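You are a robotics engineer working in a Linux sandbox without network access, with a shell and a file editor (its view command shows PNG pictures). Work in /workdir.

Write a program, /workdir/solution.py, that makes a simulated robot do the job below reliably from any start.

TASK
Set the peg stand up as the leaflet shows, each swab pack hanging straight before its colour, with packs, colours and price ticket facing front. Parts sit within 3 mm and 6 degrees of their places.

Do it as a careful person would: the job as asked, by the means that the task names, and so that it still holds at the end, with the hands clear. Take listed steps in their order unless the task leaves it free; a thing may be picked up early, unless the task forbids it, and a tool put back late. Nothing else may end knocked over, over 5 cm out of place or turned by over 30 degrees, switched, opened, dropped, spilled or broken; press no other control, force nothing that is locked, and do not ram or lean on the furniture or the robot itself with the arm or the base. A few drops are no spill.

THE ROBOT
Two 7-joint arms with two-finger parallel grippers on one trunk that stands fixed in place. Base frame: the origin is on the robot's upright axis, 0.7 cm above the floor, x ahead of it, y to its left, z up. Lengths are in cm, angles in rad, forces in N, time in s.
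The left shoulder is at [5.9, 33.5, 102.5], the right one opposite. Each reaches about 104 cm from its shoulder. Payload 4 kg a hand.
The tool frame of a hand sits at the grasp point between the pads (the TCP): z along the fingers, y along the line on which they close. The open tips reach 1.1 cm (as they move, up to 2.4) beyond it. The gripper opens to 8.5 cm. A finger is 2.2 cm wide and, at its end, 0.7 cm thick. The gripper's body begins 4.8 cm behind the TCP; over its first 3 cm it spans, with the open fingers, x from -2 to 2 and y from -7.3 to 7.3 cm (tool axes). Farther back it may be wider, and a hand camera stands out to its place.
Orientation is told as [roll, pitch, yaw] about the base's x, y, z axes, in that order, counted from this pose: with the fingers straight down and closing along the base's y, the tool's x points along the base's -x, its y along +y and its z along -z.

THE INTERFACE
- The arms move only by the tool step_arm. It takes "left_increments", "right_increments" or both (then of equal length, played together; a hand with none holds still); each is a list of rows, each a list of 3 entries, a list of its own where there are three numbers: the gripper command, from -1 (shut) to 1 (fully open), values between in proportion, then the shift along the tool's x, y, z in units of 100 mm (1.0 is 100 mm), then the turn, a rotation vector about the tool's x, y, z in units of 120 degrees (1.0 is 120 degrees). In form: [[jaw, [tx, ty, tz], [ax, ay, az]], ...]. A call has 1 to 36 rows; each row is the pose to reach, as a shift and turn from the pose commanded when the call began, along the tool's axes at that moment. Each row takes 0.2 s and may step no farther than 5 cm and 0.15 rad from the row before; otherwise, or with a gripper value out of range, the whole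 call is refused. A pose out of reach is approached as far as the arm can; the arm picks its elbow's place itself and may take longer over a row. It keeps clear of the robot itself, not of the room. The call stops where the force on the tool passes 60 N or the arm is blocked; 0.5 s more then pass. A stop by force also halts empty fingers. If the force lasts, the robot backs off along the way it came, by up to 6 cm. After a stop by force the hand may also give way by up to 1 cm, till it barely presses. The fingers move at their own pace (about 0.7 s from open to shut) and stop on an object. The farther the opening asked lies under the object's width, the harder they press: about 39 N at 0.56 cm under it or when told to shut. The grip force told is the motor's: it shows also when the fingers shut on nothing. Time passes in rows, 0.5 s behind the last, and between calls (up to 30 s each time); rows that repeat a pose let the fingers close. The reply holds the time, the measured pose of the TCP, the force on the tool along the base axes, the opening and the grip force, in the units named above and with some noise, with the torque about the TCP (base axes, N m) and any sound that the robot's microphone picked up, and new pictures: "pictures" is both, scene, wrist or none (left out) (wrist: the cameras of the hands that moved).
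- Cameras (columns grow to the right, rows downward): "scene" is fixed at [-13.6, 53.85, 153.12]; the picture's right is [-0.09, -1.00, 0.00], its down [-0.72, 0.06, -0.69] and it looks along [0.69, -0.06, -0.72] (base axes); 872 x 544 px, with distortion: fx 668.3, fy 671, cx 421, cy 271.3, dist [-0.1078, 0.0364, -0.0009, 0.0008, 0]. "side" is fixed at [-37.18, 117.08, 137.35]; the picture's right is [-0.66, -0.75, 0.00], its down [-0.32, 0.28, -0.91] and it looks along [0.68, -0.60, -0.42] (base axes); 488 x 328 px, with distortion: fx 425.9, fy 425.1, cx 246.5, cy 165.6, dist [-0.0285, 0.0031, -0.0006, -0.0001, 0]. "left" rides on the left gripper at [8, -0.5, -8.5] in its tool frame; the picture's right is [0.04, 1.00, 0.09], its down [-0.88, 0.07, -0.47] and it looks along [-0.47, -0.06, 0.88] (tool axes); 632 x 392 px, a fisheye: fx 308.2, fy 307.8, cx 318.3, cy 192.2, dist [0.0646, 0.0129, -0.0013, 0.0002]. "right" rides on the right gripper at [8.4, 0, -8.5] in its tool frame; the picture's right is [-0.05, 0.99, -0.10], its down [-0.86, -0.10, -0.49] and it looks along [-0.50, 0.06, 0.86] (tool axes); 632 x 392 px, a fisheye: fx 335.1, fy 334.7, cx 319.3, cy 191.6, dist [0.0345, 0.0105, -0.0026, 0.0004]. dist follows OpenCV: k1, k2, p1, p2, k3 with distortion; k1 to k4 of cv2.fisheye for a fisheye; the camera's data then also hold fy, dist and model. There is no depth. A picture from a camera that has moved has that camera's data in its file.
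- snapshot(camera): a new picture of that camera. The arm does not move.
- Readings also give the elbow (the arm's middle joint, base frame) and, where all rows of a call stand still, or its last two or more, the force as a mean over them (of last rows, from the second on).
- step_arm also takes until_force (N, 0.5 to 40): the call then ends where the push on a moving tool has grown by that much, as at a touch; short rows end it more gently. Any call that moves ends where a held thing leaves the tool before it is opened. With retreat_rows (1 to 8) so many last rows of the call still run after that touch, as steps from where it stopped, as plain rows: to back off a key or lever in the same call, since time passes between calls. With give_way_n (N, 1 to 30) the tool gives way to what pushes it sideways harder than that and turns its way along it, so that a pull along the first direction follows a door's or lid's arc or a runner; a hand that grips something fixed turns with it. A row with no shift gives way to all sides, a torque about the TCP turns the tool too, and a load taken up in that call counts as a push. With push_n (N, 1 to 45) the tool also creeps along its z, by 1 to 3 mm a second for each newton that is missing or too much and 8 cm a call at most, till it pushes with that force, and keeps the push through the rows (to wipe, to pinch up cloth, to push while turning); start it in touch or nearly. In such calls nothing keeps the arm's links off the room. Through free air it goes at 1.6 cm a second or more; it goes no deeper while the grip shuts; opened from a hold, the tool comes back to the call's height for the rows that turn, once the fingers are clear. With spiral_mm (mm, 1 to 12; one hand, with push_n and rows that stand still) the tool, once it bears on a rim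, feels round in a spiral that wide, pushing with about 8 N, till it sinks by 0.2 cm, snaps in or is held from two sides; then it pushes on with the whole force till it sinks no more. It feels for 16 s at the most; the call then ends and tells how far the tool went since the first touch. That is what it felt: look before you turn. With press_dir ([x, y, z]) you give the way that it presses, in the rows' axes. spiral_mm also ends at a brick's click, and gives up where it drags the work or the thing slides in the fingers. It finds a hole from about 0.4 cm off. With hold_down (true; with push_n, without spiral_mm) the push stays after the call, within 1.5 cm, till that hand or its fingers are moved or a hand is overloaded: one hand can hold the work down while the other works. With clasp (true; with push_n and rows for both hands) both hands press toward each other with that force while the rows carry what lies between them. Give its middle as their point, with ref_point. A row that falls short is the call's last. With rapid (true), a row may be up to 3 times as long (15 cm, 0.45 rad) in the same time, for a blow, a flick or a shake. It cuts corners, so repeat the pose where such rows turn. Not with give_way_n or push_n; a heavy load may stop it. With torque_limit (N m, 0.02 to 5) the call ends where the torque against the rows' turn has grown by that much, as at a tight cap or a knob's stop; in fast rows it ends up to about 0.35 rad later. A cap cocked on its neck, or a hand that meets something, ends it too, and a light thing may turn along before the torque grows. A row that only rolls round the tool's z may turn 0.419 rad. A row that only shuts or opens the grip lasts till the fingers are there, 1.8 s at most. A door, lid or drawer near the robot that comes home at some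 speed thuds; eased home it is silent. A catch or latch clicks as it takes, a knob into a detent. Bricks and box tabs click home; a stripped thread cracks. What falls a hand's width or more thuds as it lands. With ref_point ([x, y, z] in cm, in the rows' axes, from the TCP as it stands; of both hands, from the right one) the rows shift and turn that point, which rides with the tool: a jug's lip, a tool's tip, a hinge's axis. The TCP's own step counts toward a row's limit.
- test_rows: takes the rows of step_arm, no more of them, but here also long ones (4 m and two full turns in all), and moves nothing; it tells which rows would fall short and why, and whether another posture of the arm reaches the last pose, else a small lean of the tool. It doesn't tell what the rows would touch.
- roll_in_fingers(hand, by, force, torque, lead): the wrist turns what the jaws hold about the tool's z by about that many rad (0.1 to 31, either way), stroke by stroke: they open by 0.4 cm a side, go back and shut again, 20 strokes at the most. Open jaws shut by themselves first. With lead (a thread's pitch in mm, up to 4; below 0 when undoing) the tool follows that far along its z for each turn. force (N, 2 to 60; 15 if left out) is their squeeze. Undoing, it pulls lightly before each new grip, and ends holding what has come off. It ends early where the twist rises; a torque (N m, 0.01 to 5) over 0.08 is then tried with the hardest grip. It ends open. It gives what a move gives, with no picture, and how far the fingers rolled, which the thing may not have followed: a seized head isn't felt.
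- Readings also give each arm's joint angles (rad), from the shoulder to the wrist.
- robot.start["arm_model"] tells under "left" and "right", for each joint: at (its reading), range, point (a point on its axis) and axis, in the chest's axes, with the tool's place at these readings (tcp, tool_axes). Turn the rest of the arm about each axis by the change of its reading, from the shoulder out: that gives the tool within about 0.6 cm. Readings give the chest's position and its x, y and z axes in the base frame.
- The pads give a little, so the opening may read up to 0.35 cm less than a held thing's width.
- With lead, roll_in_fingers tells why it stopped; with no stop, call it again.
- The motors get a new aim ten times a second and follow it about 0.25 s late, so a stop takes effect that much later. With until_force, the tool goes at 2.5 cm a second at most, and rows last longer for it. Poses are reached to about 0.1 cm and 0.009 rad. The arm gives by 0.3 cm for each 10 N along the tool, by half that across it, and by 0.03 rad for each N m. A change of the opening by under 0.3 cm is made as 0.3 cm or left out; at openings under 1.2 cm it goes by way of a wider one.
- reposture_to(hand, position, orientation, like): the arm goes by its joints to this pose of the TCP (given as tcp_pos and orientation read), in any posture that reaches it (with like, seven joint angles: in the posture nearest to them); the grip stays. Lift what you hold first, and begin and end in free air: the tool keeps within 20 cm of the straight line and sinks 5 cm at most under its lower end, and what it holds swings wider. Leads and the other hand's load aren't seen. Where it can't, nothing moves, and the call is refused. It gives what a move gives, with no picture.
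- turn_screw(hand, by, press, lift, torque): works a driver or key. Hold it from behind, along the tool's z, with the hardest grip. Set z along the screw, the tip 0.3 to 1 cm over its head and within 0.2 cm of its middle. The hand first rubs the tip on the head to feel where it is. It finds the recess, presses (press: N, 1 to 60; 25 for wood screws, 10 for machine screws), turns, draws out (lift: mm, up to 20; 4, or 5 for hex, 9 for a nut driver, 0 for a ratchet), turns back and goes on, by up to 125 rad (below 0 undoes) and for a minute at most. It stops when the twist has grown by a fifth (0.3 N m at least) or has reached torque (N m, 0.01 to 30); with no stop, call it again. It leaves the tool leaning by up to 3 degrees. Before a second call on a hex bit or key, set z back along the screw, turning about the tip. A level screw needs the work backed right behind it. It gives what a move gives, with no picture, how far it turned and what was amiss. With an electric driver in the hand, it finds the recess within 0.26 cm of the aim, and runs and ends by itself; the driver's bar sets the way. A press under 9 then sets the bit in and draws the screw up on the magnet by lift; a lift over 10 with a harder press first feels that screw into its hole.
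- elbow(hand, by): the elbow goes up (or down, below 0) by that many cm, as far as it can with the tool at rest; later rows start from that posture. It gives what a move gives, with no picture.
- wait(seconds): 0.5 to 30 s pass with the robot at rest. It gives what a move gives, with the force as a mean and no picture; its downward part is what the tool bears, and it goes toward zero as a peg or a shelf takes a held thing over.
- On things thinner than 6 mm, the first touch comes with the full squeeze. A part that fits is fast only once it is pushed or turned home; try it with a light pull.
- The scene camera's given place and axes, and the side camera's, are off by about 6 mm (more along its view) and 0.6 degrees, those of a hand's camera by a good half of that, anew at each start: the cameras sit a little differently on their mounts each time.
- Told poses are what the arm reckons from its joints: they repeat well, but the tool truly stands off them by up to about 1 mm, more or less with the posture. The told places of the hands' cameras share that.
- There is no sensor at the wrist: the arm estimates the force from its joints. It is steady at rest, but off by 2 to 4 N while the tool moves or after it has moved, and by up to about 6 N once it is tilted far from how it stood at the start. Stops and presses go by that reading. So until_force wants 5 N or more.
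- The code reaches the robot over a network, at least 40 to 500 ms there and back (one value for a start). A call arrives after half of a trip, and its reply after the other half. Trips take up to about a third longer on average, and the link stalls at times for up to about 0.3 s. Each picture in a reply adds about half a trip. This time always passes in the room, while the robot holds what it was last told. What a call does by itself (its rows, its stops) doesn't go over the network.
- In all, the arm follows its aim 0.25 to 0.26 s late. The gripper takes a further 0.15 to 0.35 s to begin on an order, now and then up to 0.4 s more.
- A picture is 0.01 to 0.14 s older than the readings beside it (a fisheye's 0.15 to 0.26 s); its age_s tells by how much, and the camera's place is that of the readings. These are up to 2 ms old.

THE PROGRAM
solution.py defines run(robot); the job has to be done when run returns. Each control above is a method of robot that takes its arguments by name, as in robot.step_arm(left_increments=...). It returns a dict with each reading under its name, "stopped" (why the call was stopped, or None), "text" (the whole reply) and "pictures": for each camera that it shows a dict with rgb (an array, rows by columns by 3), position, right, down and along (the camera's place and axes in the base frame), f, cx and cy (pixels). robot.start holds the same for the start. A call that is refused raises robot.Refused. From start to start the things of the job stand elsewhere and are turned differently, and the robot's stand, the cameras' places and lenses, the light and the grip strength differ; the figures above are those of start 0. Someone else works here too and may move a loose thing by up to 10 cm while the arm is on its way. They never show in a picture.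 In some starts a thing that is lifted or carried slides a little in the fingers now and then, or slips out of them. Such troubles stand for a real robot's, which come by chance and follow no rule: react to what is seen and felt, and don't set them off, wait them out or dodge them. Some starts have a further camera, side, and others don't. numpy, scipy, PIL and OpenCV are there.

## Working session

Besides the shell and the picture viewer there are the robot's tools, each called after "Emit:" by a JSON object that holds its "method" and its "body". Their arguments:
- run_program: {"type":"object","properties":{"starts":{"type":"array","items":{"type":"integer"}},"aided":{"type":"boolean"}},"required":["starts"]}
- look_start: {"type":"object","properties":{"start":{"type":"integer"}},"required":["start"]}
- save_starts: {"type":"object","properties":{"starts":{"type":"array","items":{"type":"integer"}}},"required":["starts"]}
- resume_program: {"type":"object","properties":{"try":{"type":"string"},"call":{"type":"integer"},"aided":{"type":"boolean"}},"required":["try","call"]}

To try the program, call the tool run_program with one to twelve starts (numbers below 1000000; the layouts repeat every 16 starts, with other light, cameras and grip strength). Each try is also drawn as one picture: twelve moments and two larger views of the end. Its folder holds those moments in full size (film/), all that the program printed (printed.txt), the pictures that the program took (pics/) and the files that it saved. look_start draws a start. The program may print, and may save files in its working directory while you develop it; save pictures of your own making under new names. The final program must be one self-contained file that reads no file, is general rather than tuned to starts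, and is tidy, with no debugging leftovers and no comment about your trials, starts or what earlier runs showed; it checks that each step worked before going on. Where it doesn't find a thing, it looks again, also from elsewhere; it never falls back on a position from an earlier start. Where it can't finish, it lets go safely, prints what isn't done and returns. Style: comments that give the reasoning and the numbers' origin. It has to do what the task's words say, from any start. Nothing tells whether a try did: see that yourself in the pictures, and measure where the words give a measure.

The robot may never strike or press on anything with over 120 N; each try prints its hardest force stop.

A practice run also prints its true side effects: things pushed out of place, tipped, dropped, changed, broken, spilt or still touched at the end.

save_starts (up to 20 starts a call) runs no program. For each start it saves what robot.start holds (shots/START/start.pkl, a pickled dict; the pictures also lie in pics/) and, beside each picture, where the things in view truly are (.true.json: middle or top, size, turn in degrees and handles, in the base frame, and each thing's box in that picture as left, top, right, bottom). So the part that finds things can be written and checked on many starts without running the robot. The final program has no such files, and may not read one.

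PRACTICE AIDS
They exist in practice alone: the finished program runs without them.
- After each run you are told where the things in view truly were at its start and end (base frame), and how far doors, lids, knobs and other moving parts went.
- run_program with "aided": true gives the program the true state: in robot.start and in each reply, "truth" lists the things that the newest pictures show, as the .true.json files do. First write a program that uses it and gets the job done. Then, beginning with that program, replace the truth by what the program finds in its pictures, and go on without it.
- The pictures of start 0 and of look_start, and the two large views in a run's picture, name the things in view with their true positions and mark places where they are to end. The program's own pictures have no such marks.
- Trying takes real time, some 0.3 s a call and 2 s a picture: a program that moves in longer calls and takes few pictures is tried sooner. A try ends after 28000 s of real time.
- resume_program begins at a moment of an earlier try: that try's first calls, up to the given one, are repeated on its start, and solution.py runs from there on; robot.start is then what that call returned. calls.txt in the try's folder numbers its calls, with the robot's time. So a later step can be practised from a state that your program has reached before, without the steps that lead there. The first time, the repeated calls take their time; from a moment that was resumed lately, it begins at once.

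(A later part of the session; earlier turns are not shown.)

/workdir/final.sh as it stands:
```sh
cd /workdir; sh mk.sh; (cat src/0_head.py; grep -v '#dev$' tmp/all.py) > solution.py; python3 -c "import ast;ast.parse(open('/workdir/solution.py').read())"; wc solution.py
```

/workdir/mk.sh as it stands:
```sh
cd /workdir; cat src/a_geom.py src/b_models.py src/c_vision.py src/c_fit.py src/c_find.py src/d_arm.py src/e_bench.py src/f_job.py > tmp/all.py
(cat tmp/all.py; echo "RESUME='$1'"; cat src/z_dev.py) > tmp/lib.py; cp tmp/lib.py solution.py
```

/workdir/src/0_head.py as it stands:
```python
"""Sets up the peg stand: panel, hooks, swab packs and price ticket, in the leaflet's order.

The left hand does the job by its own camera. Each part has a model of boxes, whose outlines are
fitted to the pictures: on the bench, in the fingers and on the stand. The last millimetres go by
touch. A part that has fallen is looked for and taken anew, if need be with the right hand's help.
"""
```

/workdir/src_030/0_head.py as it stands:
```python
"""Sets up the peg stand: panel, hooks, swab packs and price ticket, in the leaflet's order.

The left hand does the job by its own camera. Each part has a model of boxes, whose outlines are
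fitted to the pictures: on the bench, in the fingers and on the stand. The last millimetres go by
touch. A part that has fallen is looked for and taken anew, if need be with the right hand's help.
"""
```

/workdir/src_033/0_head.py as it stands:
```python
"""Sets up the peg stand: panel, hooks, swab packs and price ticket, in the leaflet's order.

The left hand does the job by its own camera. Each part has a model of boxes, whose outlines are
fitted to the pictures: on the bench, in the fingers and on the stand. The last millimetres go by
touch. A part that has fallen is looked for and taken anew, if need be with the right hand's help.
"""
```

```bash
cd /workdir && sed -n 441,910p src/f_job.py
```

```text
        """Get such a part into the hand, if possible held so that it can go to one of the goals."""
        thing = self.locate(name, skip)
        for _ in range(5):
            cost, grasp, rest = self.plan(thing, goals)
            if not np.isfinite(cost):
                (cost, grasp), rest = self.way_up(thing, thing.pose), None
            if np.isfinite(cost):
                self.take(thing, grasp, 22 if grasp.rough and name == "panel" else 3)   # it may droop
                if rest is None and not (grasp.rough and name == "hook"):
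                    return
                thing = self.set_aside() if rest is None else self.put_down(rest)
            elif name in ("hook", "ticket") or thing.pose[2, 2] < 0.8:
                self.drag(thing)
            else:
                raise Failed("there is no way to take it as it stands")
            thing = self.inspect(thing)
            if not thing:
                break
        raise Failed("it did not stay as it was put")


# ---------------------------------------------------------------- the job

# The leaflet's steps: a part's name, and how many such are then on the stand. Each part that goes
# in shakes the panel, which has to be righted, and that in turn may shift the packs. So the steps
# are gone through till all have been checked since they were last disturbed.
PANEL, TICKET = [("panel", 1)], [("ticket", 1)]
HOOKS, PACKS = [("hook", count) for count in (1, 2, 3)], [(colour + " pack", 1) for colour in COLOURS]
STEPS = (PANEL, HOOKS, PANEL, PACKS, TICKET)
ROUNDS, ATTEMPTS = 6, 5
# The depth of each part's slot or notch; how much higher the trailing corner is held on the way
# in; and how far past its expected place the slot's end is felt for.
SEATS = {"panel": (2.0, 1.4, 0.3), "hook": (1.6, 0.6, 0.2), "ticket": (1.3, 1.5, 0.8)}
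ROCKING = 0.05                  # the panel's play of 0.1 cm over its slot's depth
PACK_Y = -2.94                  # a pack's place along its peg, from the leaflet's view from above
PACK_LEAN = np.radians(5)       # a pack hangs so, because the blister's weight is before the card
HOLE_PLAY = 0.4                 # the hole's radius less the peg's


class Job(Handler):
    """Sets the stand up."""

    def __init__(self, robot):
        super().__init__(robot)
        self.undone, self.setbacks = set(sum(STEPS, [])), 0

    def on_stand(self, name):
        return [thing for thing in self.built if thing.part.name == name]

    def places(self, name):
        """The free places for such a part: the thing that takes it, and its pose in that one's frame."""
        k = self.kit.scale
        if name in ("panel", "ticket"):
            y = PANEL_Y if name == "panel" else TICKET_Y
            return [(Thing(self.kit.foot, self.board), shift(0, y * k, (FOOT_TOP - SEATS[name][0]) * k))]
        panel, hooks = self.built[0], self.on_stand("hook")
        if name == "hook":
            homes = [shift(x * k, 0, (NOTCH_FLOOR - HOOK_SLOT) * k) for x in NOTCHES]
            return [(panel, home) for home in homes
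                    if all(norm((panel.pose @ home - hook.pose)[:3, 3]) > 3 for hook in hooks)]
        hooks.sort(key=lambda hook: hook.middle @ panel.pose[:3, 0])
        return [(hooks[self.stripes.index(name.split()[0])], self.on_peg(PACK_Y * k, HOLE_PLAY * k))]

    # -- the panel's lean

    def pivot(self):
        """The point halfway down its slot about which the panel rocks."""
        return apply(self.built[0].pose, SEATS["panel"][0] / 2 * self.kit.scale * Z)

    def lean(self):
        """How far the panel leans back."""
        return self.built[0].pose[:3, 2] @ self.board[:3, 1]

    def rocked(self, angle):
        """The turn that leans the panel back by this angle."""
        return turn(-angle * self.board[:3, 0], self.pivot())

    def note_rocking(self, angle):
        rocking = self.rocked(angle)
        for thing in self.built:
            if thing.part.kind != "ticket":
                thing.pose = rocking @ thing.pose

    def measure(self, base, views):
        """Bring up to date the pose of the thing that takes a part; False if it isn't seen.

        The board is loose on the bench, and the panel rocks in its slot with all that it bears. So
        the fit starts from several places or leans, of which the last known is favoured.
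        """
        part = base.part
        others = sum((thing.solid for thing in self.loose + self.built if thing is not base),
                     self.held().solid if self.load else NO_BOXES)
        if part.kind == "hook":
            fits = [self.fit_hook(base, views, others, lean) for lean in (self.lean(), *ROCKING * np.linspace(-1.2, 1.6, 8))]
        elif part.kind == "panel":
            fits = [refine(part, views, self.rocked(lean - self.lean()) @ base.pose,
                           others + self.kit.foot.boxes.at(self.board), (0.02, 0.05, 0.02, 0.01, 1e-4, 0.003))
                    for lean in (self.lean(), *ROCKING * np.linspace(-1, 1, 7))]
        else:
            fits = [refine(part, views, base.pose @ shift(x, y), others.grown(0.1), (0.1, 0.1, 0.01, 1e-4, 1e-4, 0.003))
                    for x in (0, -0.5, 0.5) for y in (0, -0.8, -0.4, 0.4, 0.8)]
        T, share = max(fits, key=lambda fitted: fitted[1] + 0.12 * (fitted is fits[0]))
        report(self, "base", Thing(base.part, T), views, share)  #dev
        if share < 0.35:
            return False
        if part.kind != "foot":
            top = apply(T, 2 * part.middle if part.kind == "panel" else HOOK_SLOT * Z) - self.pivot()
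            self.note_rocking(top @ self.board[:3, 1] / top[2] - self.lean())
        elif norm((T - self.board)[:3, 3]) > 0.4:       # more than the foot's play between its stops
            log("BOARD MOVED", (inv(self.board) @ T)[:3, 3])  #dev
            for thing in self.built:
                thing.pose = T @ inv(self.board) @ thing.pose
            self.board = T
        base.pose = T
        return True

    def fit_hook(self, hook, views, others, lean):
        """A hook's pose in its notch with the panel at about this lean, and the share that fits.

        The kit's sizes give the peg's height better than pictures from above do, so a rise is
        fitted only to take up the camera's own error. Under a pack the hook tips in its play.
        """
        k = self.kit.scale
        tipped = turn(ROCKING * any(thing.place[0] is hook for thing in self.built) * X, HOOK_SLOT * k * Z)

        def place(x):
            return (self.board @ self.built[0].place[1] @ turn(-(lean + x[0]) * X, SEATS["panel"][0] / 2 * k * Z)
                    @ hook.place[1] @ shift(x[1], 0, x[2]) @ turn(x[3] * Z) @ tipped)

        x, share = fit(hook.part, views, place, (0.012, 0.1, 0.1, 0.02), (8, 5, 3, 2), others)
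        return place(x * (1, 1, 0, 1)), share

    def square_up(self):
        """Lean the panel back between open fingers, and let it come upright again.

        That levers its lower edge against the slot's front wall, so that the packs' weight finds
        no play in which to tip it forward.
        """
        panel, k, arm = self.built[0], self.kit.scale, self.arm
        play, (_, thick, high) = 0.7, panel.part.size
        options = [Grasp(NOTCHES[2] / 2 * k * side + (high - 1.1) * Z, -Z, side, thick + 2 * play) for side in (X, -X)]
        over = min(options, key=lambda grasp: arm.posture(panel.pose @ grasp.pose)[1])
        arm.grip(over.width)
        self.go(shift(z=3) @ panel.pose @ over.pose)
        self.measure(panel, [self.look()])
        if not arm.line(panel.pose @ over.pose, step=0.4, until_force=6):
            raise Failed("the fingers did not go over the panel")
        upright, back = self.rocked(-self.lean()) @ panel.pose @ over.pose, self.board[:3, 1]
        # Without packs the panel may stay leaning back, so the other finger follows it forward.
        arm.line(*[pose(y * back) @ upright for y in (ROCKING * high + play + 0.1, 0.25 - play, 0)], step=0.12)
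        self.note_rocking(-self.lean())
        self.undone.update(PACKS)
        arm.follow(shift(z=4) @ upright)

    # -- panel, hooks and ticket

    def tap(self, foot, place):
        """Stand the load on its lower edge at this place on the foot, as one squares a deck of cards.

        The camera sees panel and ticket edge on and can't tell if they have slid or sagged. The
        touch turns them level between the pads and tells how low they hang.
        """
        # The ticket comes from the front, under the packs.
        self.go(foot.pose @ place @ shift(0, -2.3 * (self.load.part.kind == "ticket"), 3.5) @ self.grasp.pose)
        self.measure(foot, [self.look()])
        tool = foot.pose @ place @ self.grasp.pose
        self.arm.follow(shift(z=2.3) @ tool)
        self.look()  #dev
        if self.arm.line(shift(z=-1.5) @ tool, step=0.2, until_force=12):
            raise Failed("it was not felt to touch the foot")
        log("tap", self.arm.tool[2, 3] - tool[2, 3], self.arm.force)  #dev
        self.gripped = self.load.pose = inv(self.grasp.pose) @ shift(z=tool[2, 3] - self.arm.tool[2, 3])

    def seat(self, base, home):
        """Lower the load into its slot or notch, which has 0.1 cm of play.

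        Tilted, with one corner first, it only has to be right across the slot. That corner then
        feels for the slot's end, and the rest is turned down after it.
        """
        arm, part, k = self.arm, self.load.part, self.kit.scale
        hook = part.kind == "hook"
        depth, rise, press = np.multiply(SEATS[part.kind], (k, 1, 1))
        legs = HOOK_SLOT * k * hook         # a hook's legs reach this far below the bridge that sits
        side = np.sign(apply(self.grasp.pose, (2, 0, -10))[0]) * (-1 if hook else 1)
        corner, inset = np.array([side * part.size[0] / 2, 0, legs]), 0.45 * rise

        def at(x, y, z, tilt=1):
            """The tool's pose with the leading corner so far from its corner of the opening."""
            return self.holding(base.pose @ home @ shift(side * x, y, depth + z)
                                @ turn(tilt * side * rise / part.size[0] * Y, corner))

        def corners():
            """How far the two lower corners are from their places."""
            both = np.array([corner, corner * (-1, 1, 1)])
            return apply(inv(base.pose @ home) @ self.held().pose, both) - both

        def now(tag, *more):  #dev
            log(tag, *more, ((corners()[0] - depth * Z) * (side, 1, 1)).round(2), round(corners()[1, 2] - depth, 2), (arm.force @ self.board[:3, :3]).round(1))  #dev

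        if hook:
            self.go(at(-inset, -3, legs + 2.5))
            self.check_load()
            self.arm.follow(at(-inset, 0, legs + 2.3))
        else:
            self.tap(base, home @ shift(0, -0.35 - part.size[1], depth))
        for y in (0, 0.06, -0.06, 0.12, -0.12, 0.2, -0.2):
            if y and not hook:              # it may have slid lengthwise and met the slot's end
                inset = 0.9 * rise
            self.arm.follow(at(-inset, 0, legs + 0.8))
            self.measure(base, [self.check_load()])
            self.arm.follow(at(-inset, y, legs + 0.5))
            if not arm.line(at(-inset, y, -rise / 2), step=0.2, until_force=6):
                now("blocked", y)  #dev
                continue
            now("entered", y)  #dev
            wall = 0
            if not arm.line(at(press, y, -rise / 2), step=0.12, until_force=6):
                wall = side * corners()[0, 0]
            now("slid", wall)  #dev
            arm.line(at(wall + min(press, 0.25), y, -0.6 * rise, 0), step=0.15, angle=0.04)
            now("upright")  #dev
            arm.line(at(wall, y, -0.9 * depth, 0), at(wall, y, -depth - 1.5, 0), step=0.2, until_force=8)
            now("home")  #dev
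            self.check_load(hanging=False)
            now("seen")  #dev
            if corners()[:, 2].max() < 0.5:
                return
            self.arm.follow(shift(z=depth + legs + 0.5 - corners()[:, 2].min()) @ arm.aim)
        raise Failed("it did not go in")

    # -- packs

    def on_peg(self, y, drop):
        """A hanging pack's pose in the hook's frame, with its hole by drop under the peg's axis."""
        k = self.kit.scale
        height = np.interp(-y, -PEG[:, 1] * k, PEG[:, 2] * k) - drop
        return shift(0, y, height) @ turn(PACK_LEAN * X) @ shift(z=-PACK_HOLE * k)

    def hanging(self, hook, y, drop):
        """The same in the base frame, but square to the board however the hook is turned."""
        T = hook.pose @ self.on_peg(y, drop)
        return turn(rotvec(self.board @ inv(hook.pose)), apply(T, PACK_HOLE * self.kit.scale * Z)) @ T

    def thread(self, hook):
        """Bring the pack's hole over the peg, as far as its place."""
        k, pack = self.kit.scale, self.load
        tip = PEG[1, 1] * k

        def at(y, drop):
            return self.holding(self.hanging(hook, y, drop))

        def advance(y, drop):
            """A peg that misses the hole is hardly felt, but it rocks back and turns the pack."""
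            before, merit = pack.pose, pack.merit
            went = self.arm.line(at(y, drop), step=0.3, angle=0.04, until_force=6)
            log("thread", went, self.arm.force @ self.board[:3, :3])  #dev
            with contextlib.suppress(Failed):
                self.measure(hook, [self.check_load(hanging=False)])
                hole = apply(inv(hook.pose) @ self.held().pose, PACK_HOLE * k * Z)
                log("hole", hole[1] - y, norm(rotvec(inv(before) @ pack.pose)), pack.merit / merit)  #dev
                return went and hole[1] > y - 0.9 and norm(rotvec(inv(before) @ pack.pose)) < 0.1 and pack.merit > 0.4 * merit

        self.go(at(tip - 3, -5))            # from higher up, the camera has the whole hook in view
        if not self.measure(hook, [self.check_load()]):
            self.note_fallen(hook)
            self.set_aside()
            raise Failed("its hook is no longer there")
        for drop in (0, 0.25, -0.25):
            self.arm.follow(at(tip - 2.5, drop), at(tip - 1, drop))
            self.measure(hook, [self.check_load()])
            if norm(rotvec(pack.pose @ self.grasp.pose)) > 0.17:
                self.arm.follow(at(tip - 3, drop))
                self.set_aside()
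                raise Failed("it has turned in the fingers")
            self.arm.follow(at(tip - 0.5, drop))
            if advance(tip + 1.7, drop) and advance(PACK_Y * k, drop):
                return
            self.arm.line(pose(-4.5 * self.board[:3, 1]) @ self.arm.aim, step=0.5)
        raise Failed("its hole did not go over the peg")

    def hang(self, hook):
        """Lower the threaded pack till the peg bears it."""
        k = self.kit.scale
        poses = [self.hanging(hook, PACK_Y * k, drop) for drop in (0.1, HOLE_PLAY * k + 0.1)]
        self.arm.line(*map(self.holding, poses), step=0.15, angle=0.04)
        log("lowered", self.arm.force @ self.board[:3, :3])  #dev

    # -- the steps

    def arrived(self):
        """Whether the load is within a peg's free length of the place that it is meant for."""
        if self.load.place is None:
            return False
        base, home = self.load.place
        return norm(apply(base.pose @ home, self.load.part.middle) - self.held().middle) < 3

    def install(self, name, attempt):
        """Fetch such a part, unless it is in the hand, and leave it at its place."""
        places = self.places(name)
        goals = [base.pose @ home for base, home in places]
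        if not self.load:
            self.fetch(name, goals, attempt // 2)
        if self.grasp.rough:
            self.hand_over(goals[0])
        self.load.place = min(places, key=lambda place: self.effort(place[0].pose @ place[1], self.grasp))
        base, home = self.load.place
        if self.load.part.kind == "pack":
            if not self.arrived():
                self.thread(base)
            self.hang(base)
        else:
            self.seat(base, home)
        self.release(self.built)
        self.undone.update(PANEL)
        if len(places) == 1:                # that was the last one, so other sightings were false
            self.loose = [thing for thing in self.loose if thing.part.name != name]

    def review(self, thing):
        """Look at a thing on the stand; gives how far it is shifted and turned from its place."""
        (base, home), part, k = thing.place, thing.part, self.kit.scale
        pack = part.kind == "pack"
        anchor, target = PACK_HOLE * k * Z * pack, apply(base.pose @ home, 0.8 * part.size[2] * Z)
        # Weight keeps a pack plumb. From the front its edges are lost against its stripe.
        doubt = (0.2, 0.3, 0.15, 0.01, 0.015, 0.08) if pack else (0.2, 0.2, 0.3, 0.03, 0.04, 0.08)
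        front = 0.05 if pack else -0.5
        for aside, distance in ((0.45, 18), (0.2, 22)):
            views = self.look_at(target, [self.board[:3, :3] @ (x, front, 1) for x in (aside, -aside)], distance)
            if not views:
                continue
            self.measure(base, views)
            place = self.hanging(base, PACK_Y * k, HOLE_PLAY * k) if pack else base.pose @ home
            guesses = {"pack": [shift(y=y) for y in (-2, -1, 1)], "panel": [turn(a * X) for a in (-ROCKING, ROCKING)]}
            fits = [refine(part, views, place @ guess, self.obstacles(thing), doubt, anchor, (14, 10, 7, 5, 3, 2))
                    for guess in [np.eye(4)] + guesses.get(part.kind, [shift(z=0.7), shift(z=1.4)])]
            T, share = max(fits, key=lambda fitted: fitted[1] + 0.05 * (fitted is fits[0]))
            off = inv(place) @ T
            report(self, "review", Thing(part, T), views, share, cover(part, views, T[None]), (apply(off, anchor) - anchor).round(2), np.degrees(rotvec(off)).round(1))  #dev
            if share > (0.14 if pack else 0.25):
                thing.pose = T
                if base.part.kind == "foot" and frontness(part, views, T) < 0:
                    self.take(thing, thing.grasp, 4)
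                    self.set_aside()
                    raise Failed("it stood the wrong way round")
                if part.kind == "panel":
                    self.stripes = stripes(views, T, k)
                return apply(off, anchor) - anchor, rotvec(off)
        self.note_fallen(thing)
        raise Failed("it is not seen at its place")

    def note_fallen(self, thing):
        """Have the thing, and all that it bore, looked for on the bench under where it last was."""
        self.built = [other for other in self.built if other is not thing]
        for borne in [other for other in self.built if other.place[0] is thing]:
            self.note_fallen(borne)
        self.loose.append(Thing(thing.part, shift(z=self.board[2, 3] - thing.pose[2, 3]) @ thing.pose))
        self.fell[thing.part.name] = thing.pose[:3, 0]
        self.undone.update(item for item in sum(STEPS, []) if item[0] == thing.part.name)

    def recover(self):
        """Get the hand clear after a step went wrong, and note it if the load is gone."""
        arm = self.arm
        if self.load and self.empty():
            (self.built.append if self.arrived() else self.note_fallen)(self.held())
            self.load = None
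        if not self.load:
            arm.grip(arm.opening + SPARE * (self.grasp is not None and arm.opening < self.grasp.width + 0.5))
        elif self.load.part.kind == "pack" and self.arrived():
            return                          # it is on its peg, and would lift the hook out
        self.arm.follow(shift(z=4) @ arm.aim)
        if self.load and self.load.part.kind == "hook":
            self.set_aside()                # a new grip undoes any slide that the camera missed

    def in_place(self, thing, leeway):
        """Whether a thing on the stand is seen to sit right.

        The task allows 0.3 cm and 0.1 rad. Slots and notches hold their parts that well once they
        are down, except that the panel's lean shifts the hooks by 0.17 cm for each 0.01 rad.
        A pack is free to slide along its peg and to turn.
        """
        shifted, turned = map(abs, self.review(thing))
        if thing.part.kind == "pack":
            return shifted[1] < 0.2 * leeway and turned[2] < 0.05 * leeway
        if thing.part.kind == "panel" and len(self.built) > 1:
            return turned[0] < 0.009 * leeway
        return shifted[2] < 0.4 and turned.max() < 0.1

    def correct(self, thing):
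        """Right a laden panel; take any other thing in the hand, to be placed anew."""
        log("AGAIN")  #dev
        if thing.part.kind == "panel" and len(self.built) > 1:
            self.square_up()
        else:
            self.take(thing, thing.grasp, 0.3 if thing.part.kind == "pack" else 4)

    def settle(self, name, count):
        """See to it that the count-th part of this name sits in its place; False if that fails."""
        for attempt in range(ATTEMPTS):
            if name.endswith("pack") and len(self.on_stand("hook")) < len(NOTCHES):
                break
            try:
                log("=====", name, attempt)  #dev
                if self.load or len(self.on_stand(name)) < count:
                    self.install(name, attempt)
                elif name == "panel" and attempt == 0 and len(self.built) > 1:
                    self.square_up()
                thing = self.on_stand(name)[:count][-1]
                if self.in_place(thing, 1 + 0.1 * attempt):
                    checkpoint(self, "s%d" % len(self.built))  #dev
                    return len(self.on_stand(name)) >= count
                if attempt < ATTEMPTS - 1:
                    self.correct(thing)
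            except (Failed, self.robot.Refused) as trouble:
                print(f"{name}: {trouble}")
                log("TROUBLE", name, trouble)  #dev
                with contextlib.suppress(Failed, self.robot.Refused):
                    self.recover()
                if isinstance(trouble, Hopeless):
                    break
        with contextlib.suppress(Failed, self.robot.Refused):
            self.leave()
        if self.load:
            raise Failed(f"the {name} could not be put down")
        return False

    def leave(self):
        """Put down what is still held, and lift the hand clear."""
        if self.load and self.empty():
            self.recover()
        elif self.load and self.arrived():
            self.release(self.built)
        elif self.load:
            self.set_aside()
        self.arm.follow(self.arm.within_reach(shift(z=5) @ self.arm.aim))

    def go_through(self):
        """Take the steps in turn, as far as their parts get on to the stand."""
        for step in STEPS:
            for item in step:
                if item in self.undone and self.settle(*item):
                    self.undone.discard(item)
            if any(len(self.on_stand(name)) < count for name, count in step):
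                self.setbacks += 1
                return

    def run(self):
        # The left hand does the job. The right one draws in, out of the left wrist's way.
        self.helper.follow(self.helper.within_reach(shift(y=-20, z=3) @ self.helper.aim))
        self.find_board()
        checkpoint(self, "board")  #dev
        for _ in range(ROUNDS):
            if self.setbacks < 3:
                self.go_through()


def run(robot):
    job = Job(robot)
    _D['job'] = job  #dev
    try:
        job.run()
    except (Failed, robot.Refused) as trouble:
        print(f"Stopped: {trouble}")
    with contextlib.suppress(Failed, robot.Refused):
        job.leave()
    undone = sorted({name for name, _ in job.undone})
    print("Not done: " + ", ".join(undone) if undone else "The peg stand is set up.")
```

```bash
cd /workdir && cp -r src src_035 && sh final.sh && cp solution.py tmp/final_before.py && for n in 100 110 120; do awk -v n=$n 'length>n' solution.py | wc -l; done; python -c "import black" ; python -c "import yapf"; python -c "import pycodestyle"; grep -n '' src/[a-f]_*.py | grep -v '#dev$' | awk -F: '{l=$0; sub(/^[^:]*:[^:]*:/,"",l); if (length(l)>100) print $1":"$2" "length(l)}' | tr '\n' ' '
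```

```text
  1954  13484 103905 solution.py
135
53
21
src/a_geom.py:121 101 src/b_models.py:31 105 src/b_models.py:33 117 src/b_models.py:45 101 src/b_models.py:72 115 src/b_models.py:78 104 src/b_models.py:82 107 src/b_models.py:99 117 src/b_models.py:104 121 src/b_models.py:107 101 src/b_models.py:109 103 src/c_find.py:11 103 src/c_find.py:25 115 src/c_find.py:26 104 src/c_find.py:40 109 src/c_find.py:43 102 src/c_find.py:44 113 src/c_find.py:45 112 src/c_find.py:77 110 src/c_find.py:79 111 src/c_find.py:92 107 src/c_fit.py:65 105 src/c_vision.py:29 103 src/c_vision.py:96 113 src/d_arm.py:126 103 src/d_arm.py:164 110 src/e_bench.py:10 161 src/e_bench.py:12 107 src/e_bench.py:66 106 src/e_bench.py:70 103 src/e_bench.py:76 119 src/e_bench.py:77 101 src/e_bench.py:84 102 src/e_bench.py:99 123 src/e_bench.py:147 108 src/e_bench.py:157 108 src/e_bench.py:205 101 src/e_bench.py:207 123 src/e_bench.py:214 105 src/e_bench.py:220 105 src/e_bench.py:237 102 src/e_bench.py:250 121 src/e_bench.py:252 102 src/e_bench.py:263 126 src/e_bench.py:277 104 src/e_bench.py:291 111 src/e_bench.py:293 106 src/e_bench.py:295 106 src/e_bench.py:299 116 src/e_bench.py:303 114 src/e_bench.py:323 101 src/e_bench.py:332 102 src/e_bench.py:337 103 src/f_job.py:20 121 src/f_job.py:41 112 src/f_job.py:44 101 src/f_job.py:48 106 src/f_job.py:56 110 src/f_job.py:57 109 src/f_job.py:66 123 src/f_job.py:67 126 src/f_job.py:68 120 src/f_job.py:71 103 src/f_job.py:75 140 src/f_job.py:77 151 src/f_job.py:78 120 src/f_job.py:81 115 src/f_job.py:82 107 src/f_job.py:83 103 src/f_job.py:84 121 src/f_job.py:87 136 src/f_job.py:88 117 src/f_job.py:90 107 src/f_job.py:97 121 src/f_job.py:99 105 src/f_job.py:130 105 src/f_job.py:132 116 src/f_job.py:133 107 src/f_job.py:140 105 src/f_job.py:144 115 src/f_job.py:170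 103 src/f_job.py:174 106 src/f_job.py:186 116 src/f_job.py:232 109 src/f_job.py:234 109 src/f_job.py:236 125 src/f_job.py:240 104 src/f_job.py:274 109 src/f_job.py:282 124 src/f_job.py:292 113 src/f_job.py:296 104 src/f_job.py:300 129 src/f_job.py:301 114 src/f_job.py:302 110 src/f_job.py:311 104 src/f_job.py:315 127 src/f_job.py:318 130 src/f_job.py:319 109 src/f_job.py:350 102 src/f_job.py:351 107 src/f_job.py:359 102 src/f_job.py:377 104 src/f_job.py:395 108 src/f_job.py:399 112 src/f_job.py:406 101 src/f_job.py:414 101 src/f_job.py:430 114 src/f_job.py:433 114 src/f_job.py:448 102 src/f_job.py:468 102 src/f_job.py:491 105 src/f_job.py:495 105 src/f_job.py:502 101 src/f_job.py:534 125 src/f_job.py:537 110 src/f_job.py:540 120 src/f_job.py:547 101 src/f_job.py:549 101 src/f_job.py:564 107 src/f_job.py:567 113 src/f_job.py:581 119 src/f_job.py:590 111 src/f_job.py:598 102 src/f_job.py:604 110 src/f_job.py:612 104 src/f_job.py:623 101 src/f_job.py:662 105 src/f_job.py:682 102 src/f_job.py:701 126 src/f_job.py:745 106 src/f_job.py:767 113 src/f_job.py:772 118 src/f_job.py:773 114 src/f_job.py:795 103 src/f_job.py:806 109 Traceback (most recent call last):
  File "<string>", line 1, in <module>
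    import black
ModuleNotFoundError: No module named 'black'
Traceback (most recent call last):
  File "<string>", line 1, in <module>
    import yapf
ModuleNotFoundError: No module named 'yapf'
Traceback (most recent call last):
  File "<string>", line 1, in <module>
    import pycodestyle
ModuleNotFoundError: No module named 'pycodestyle'
```

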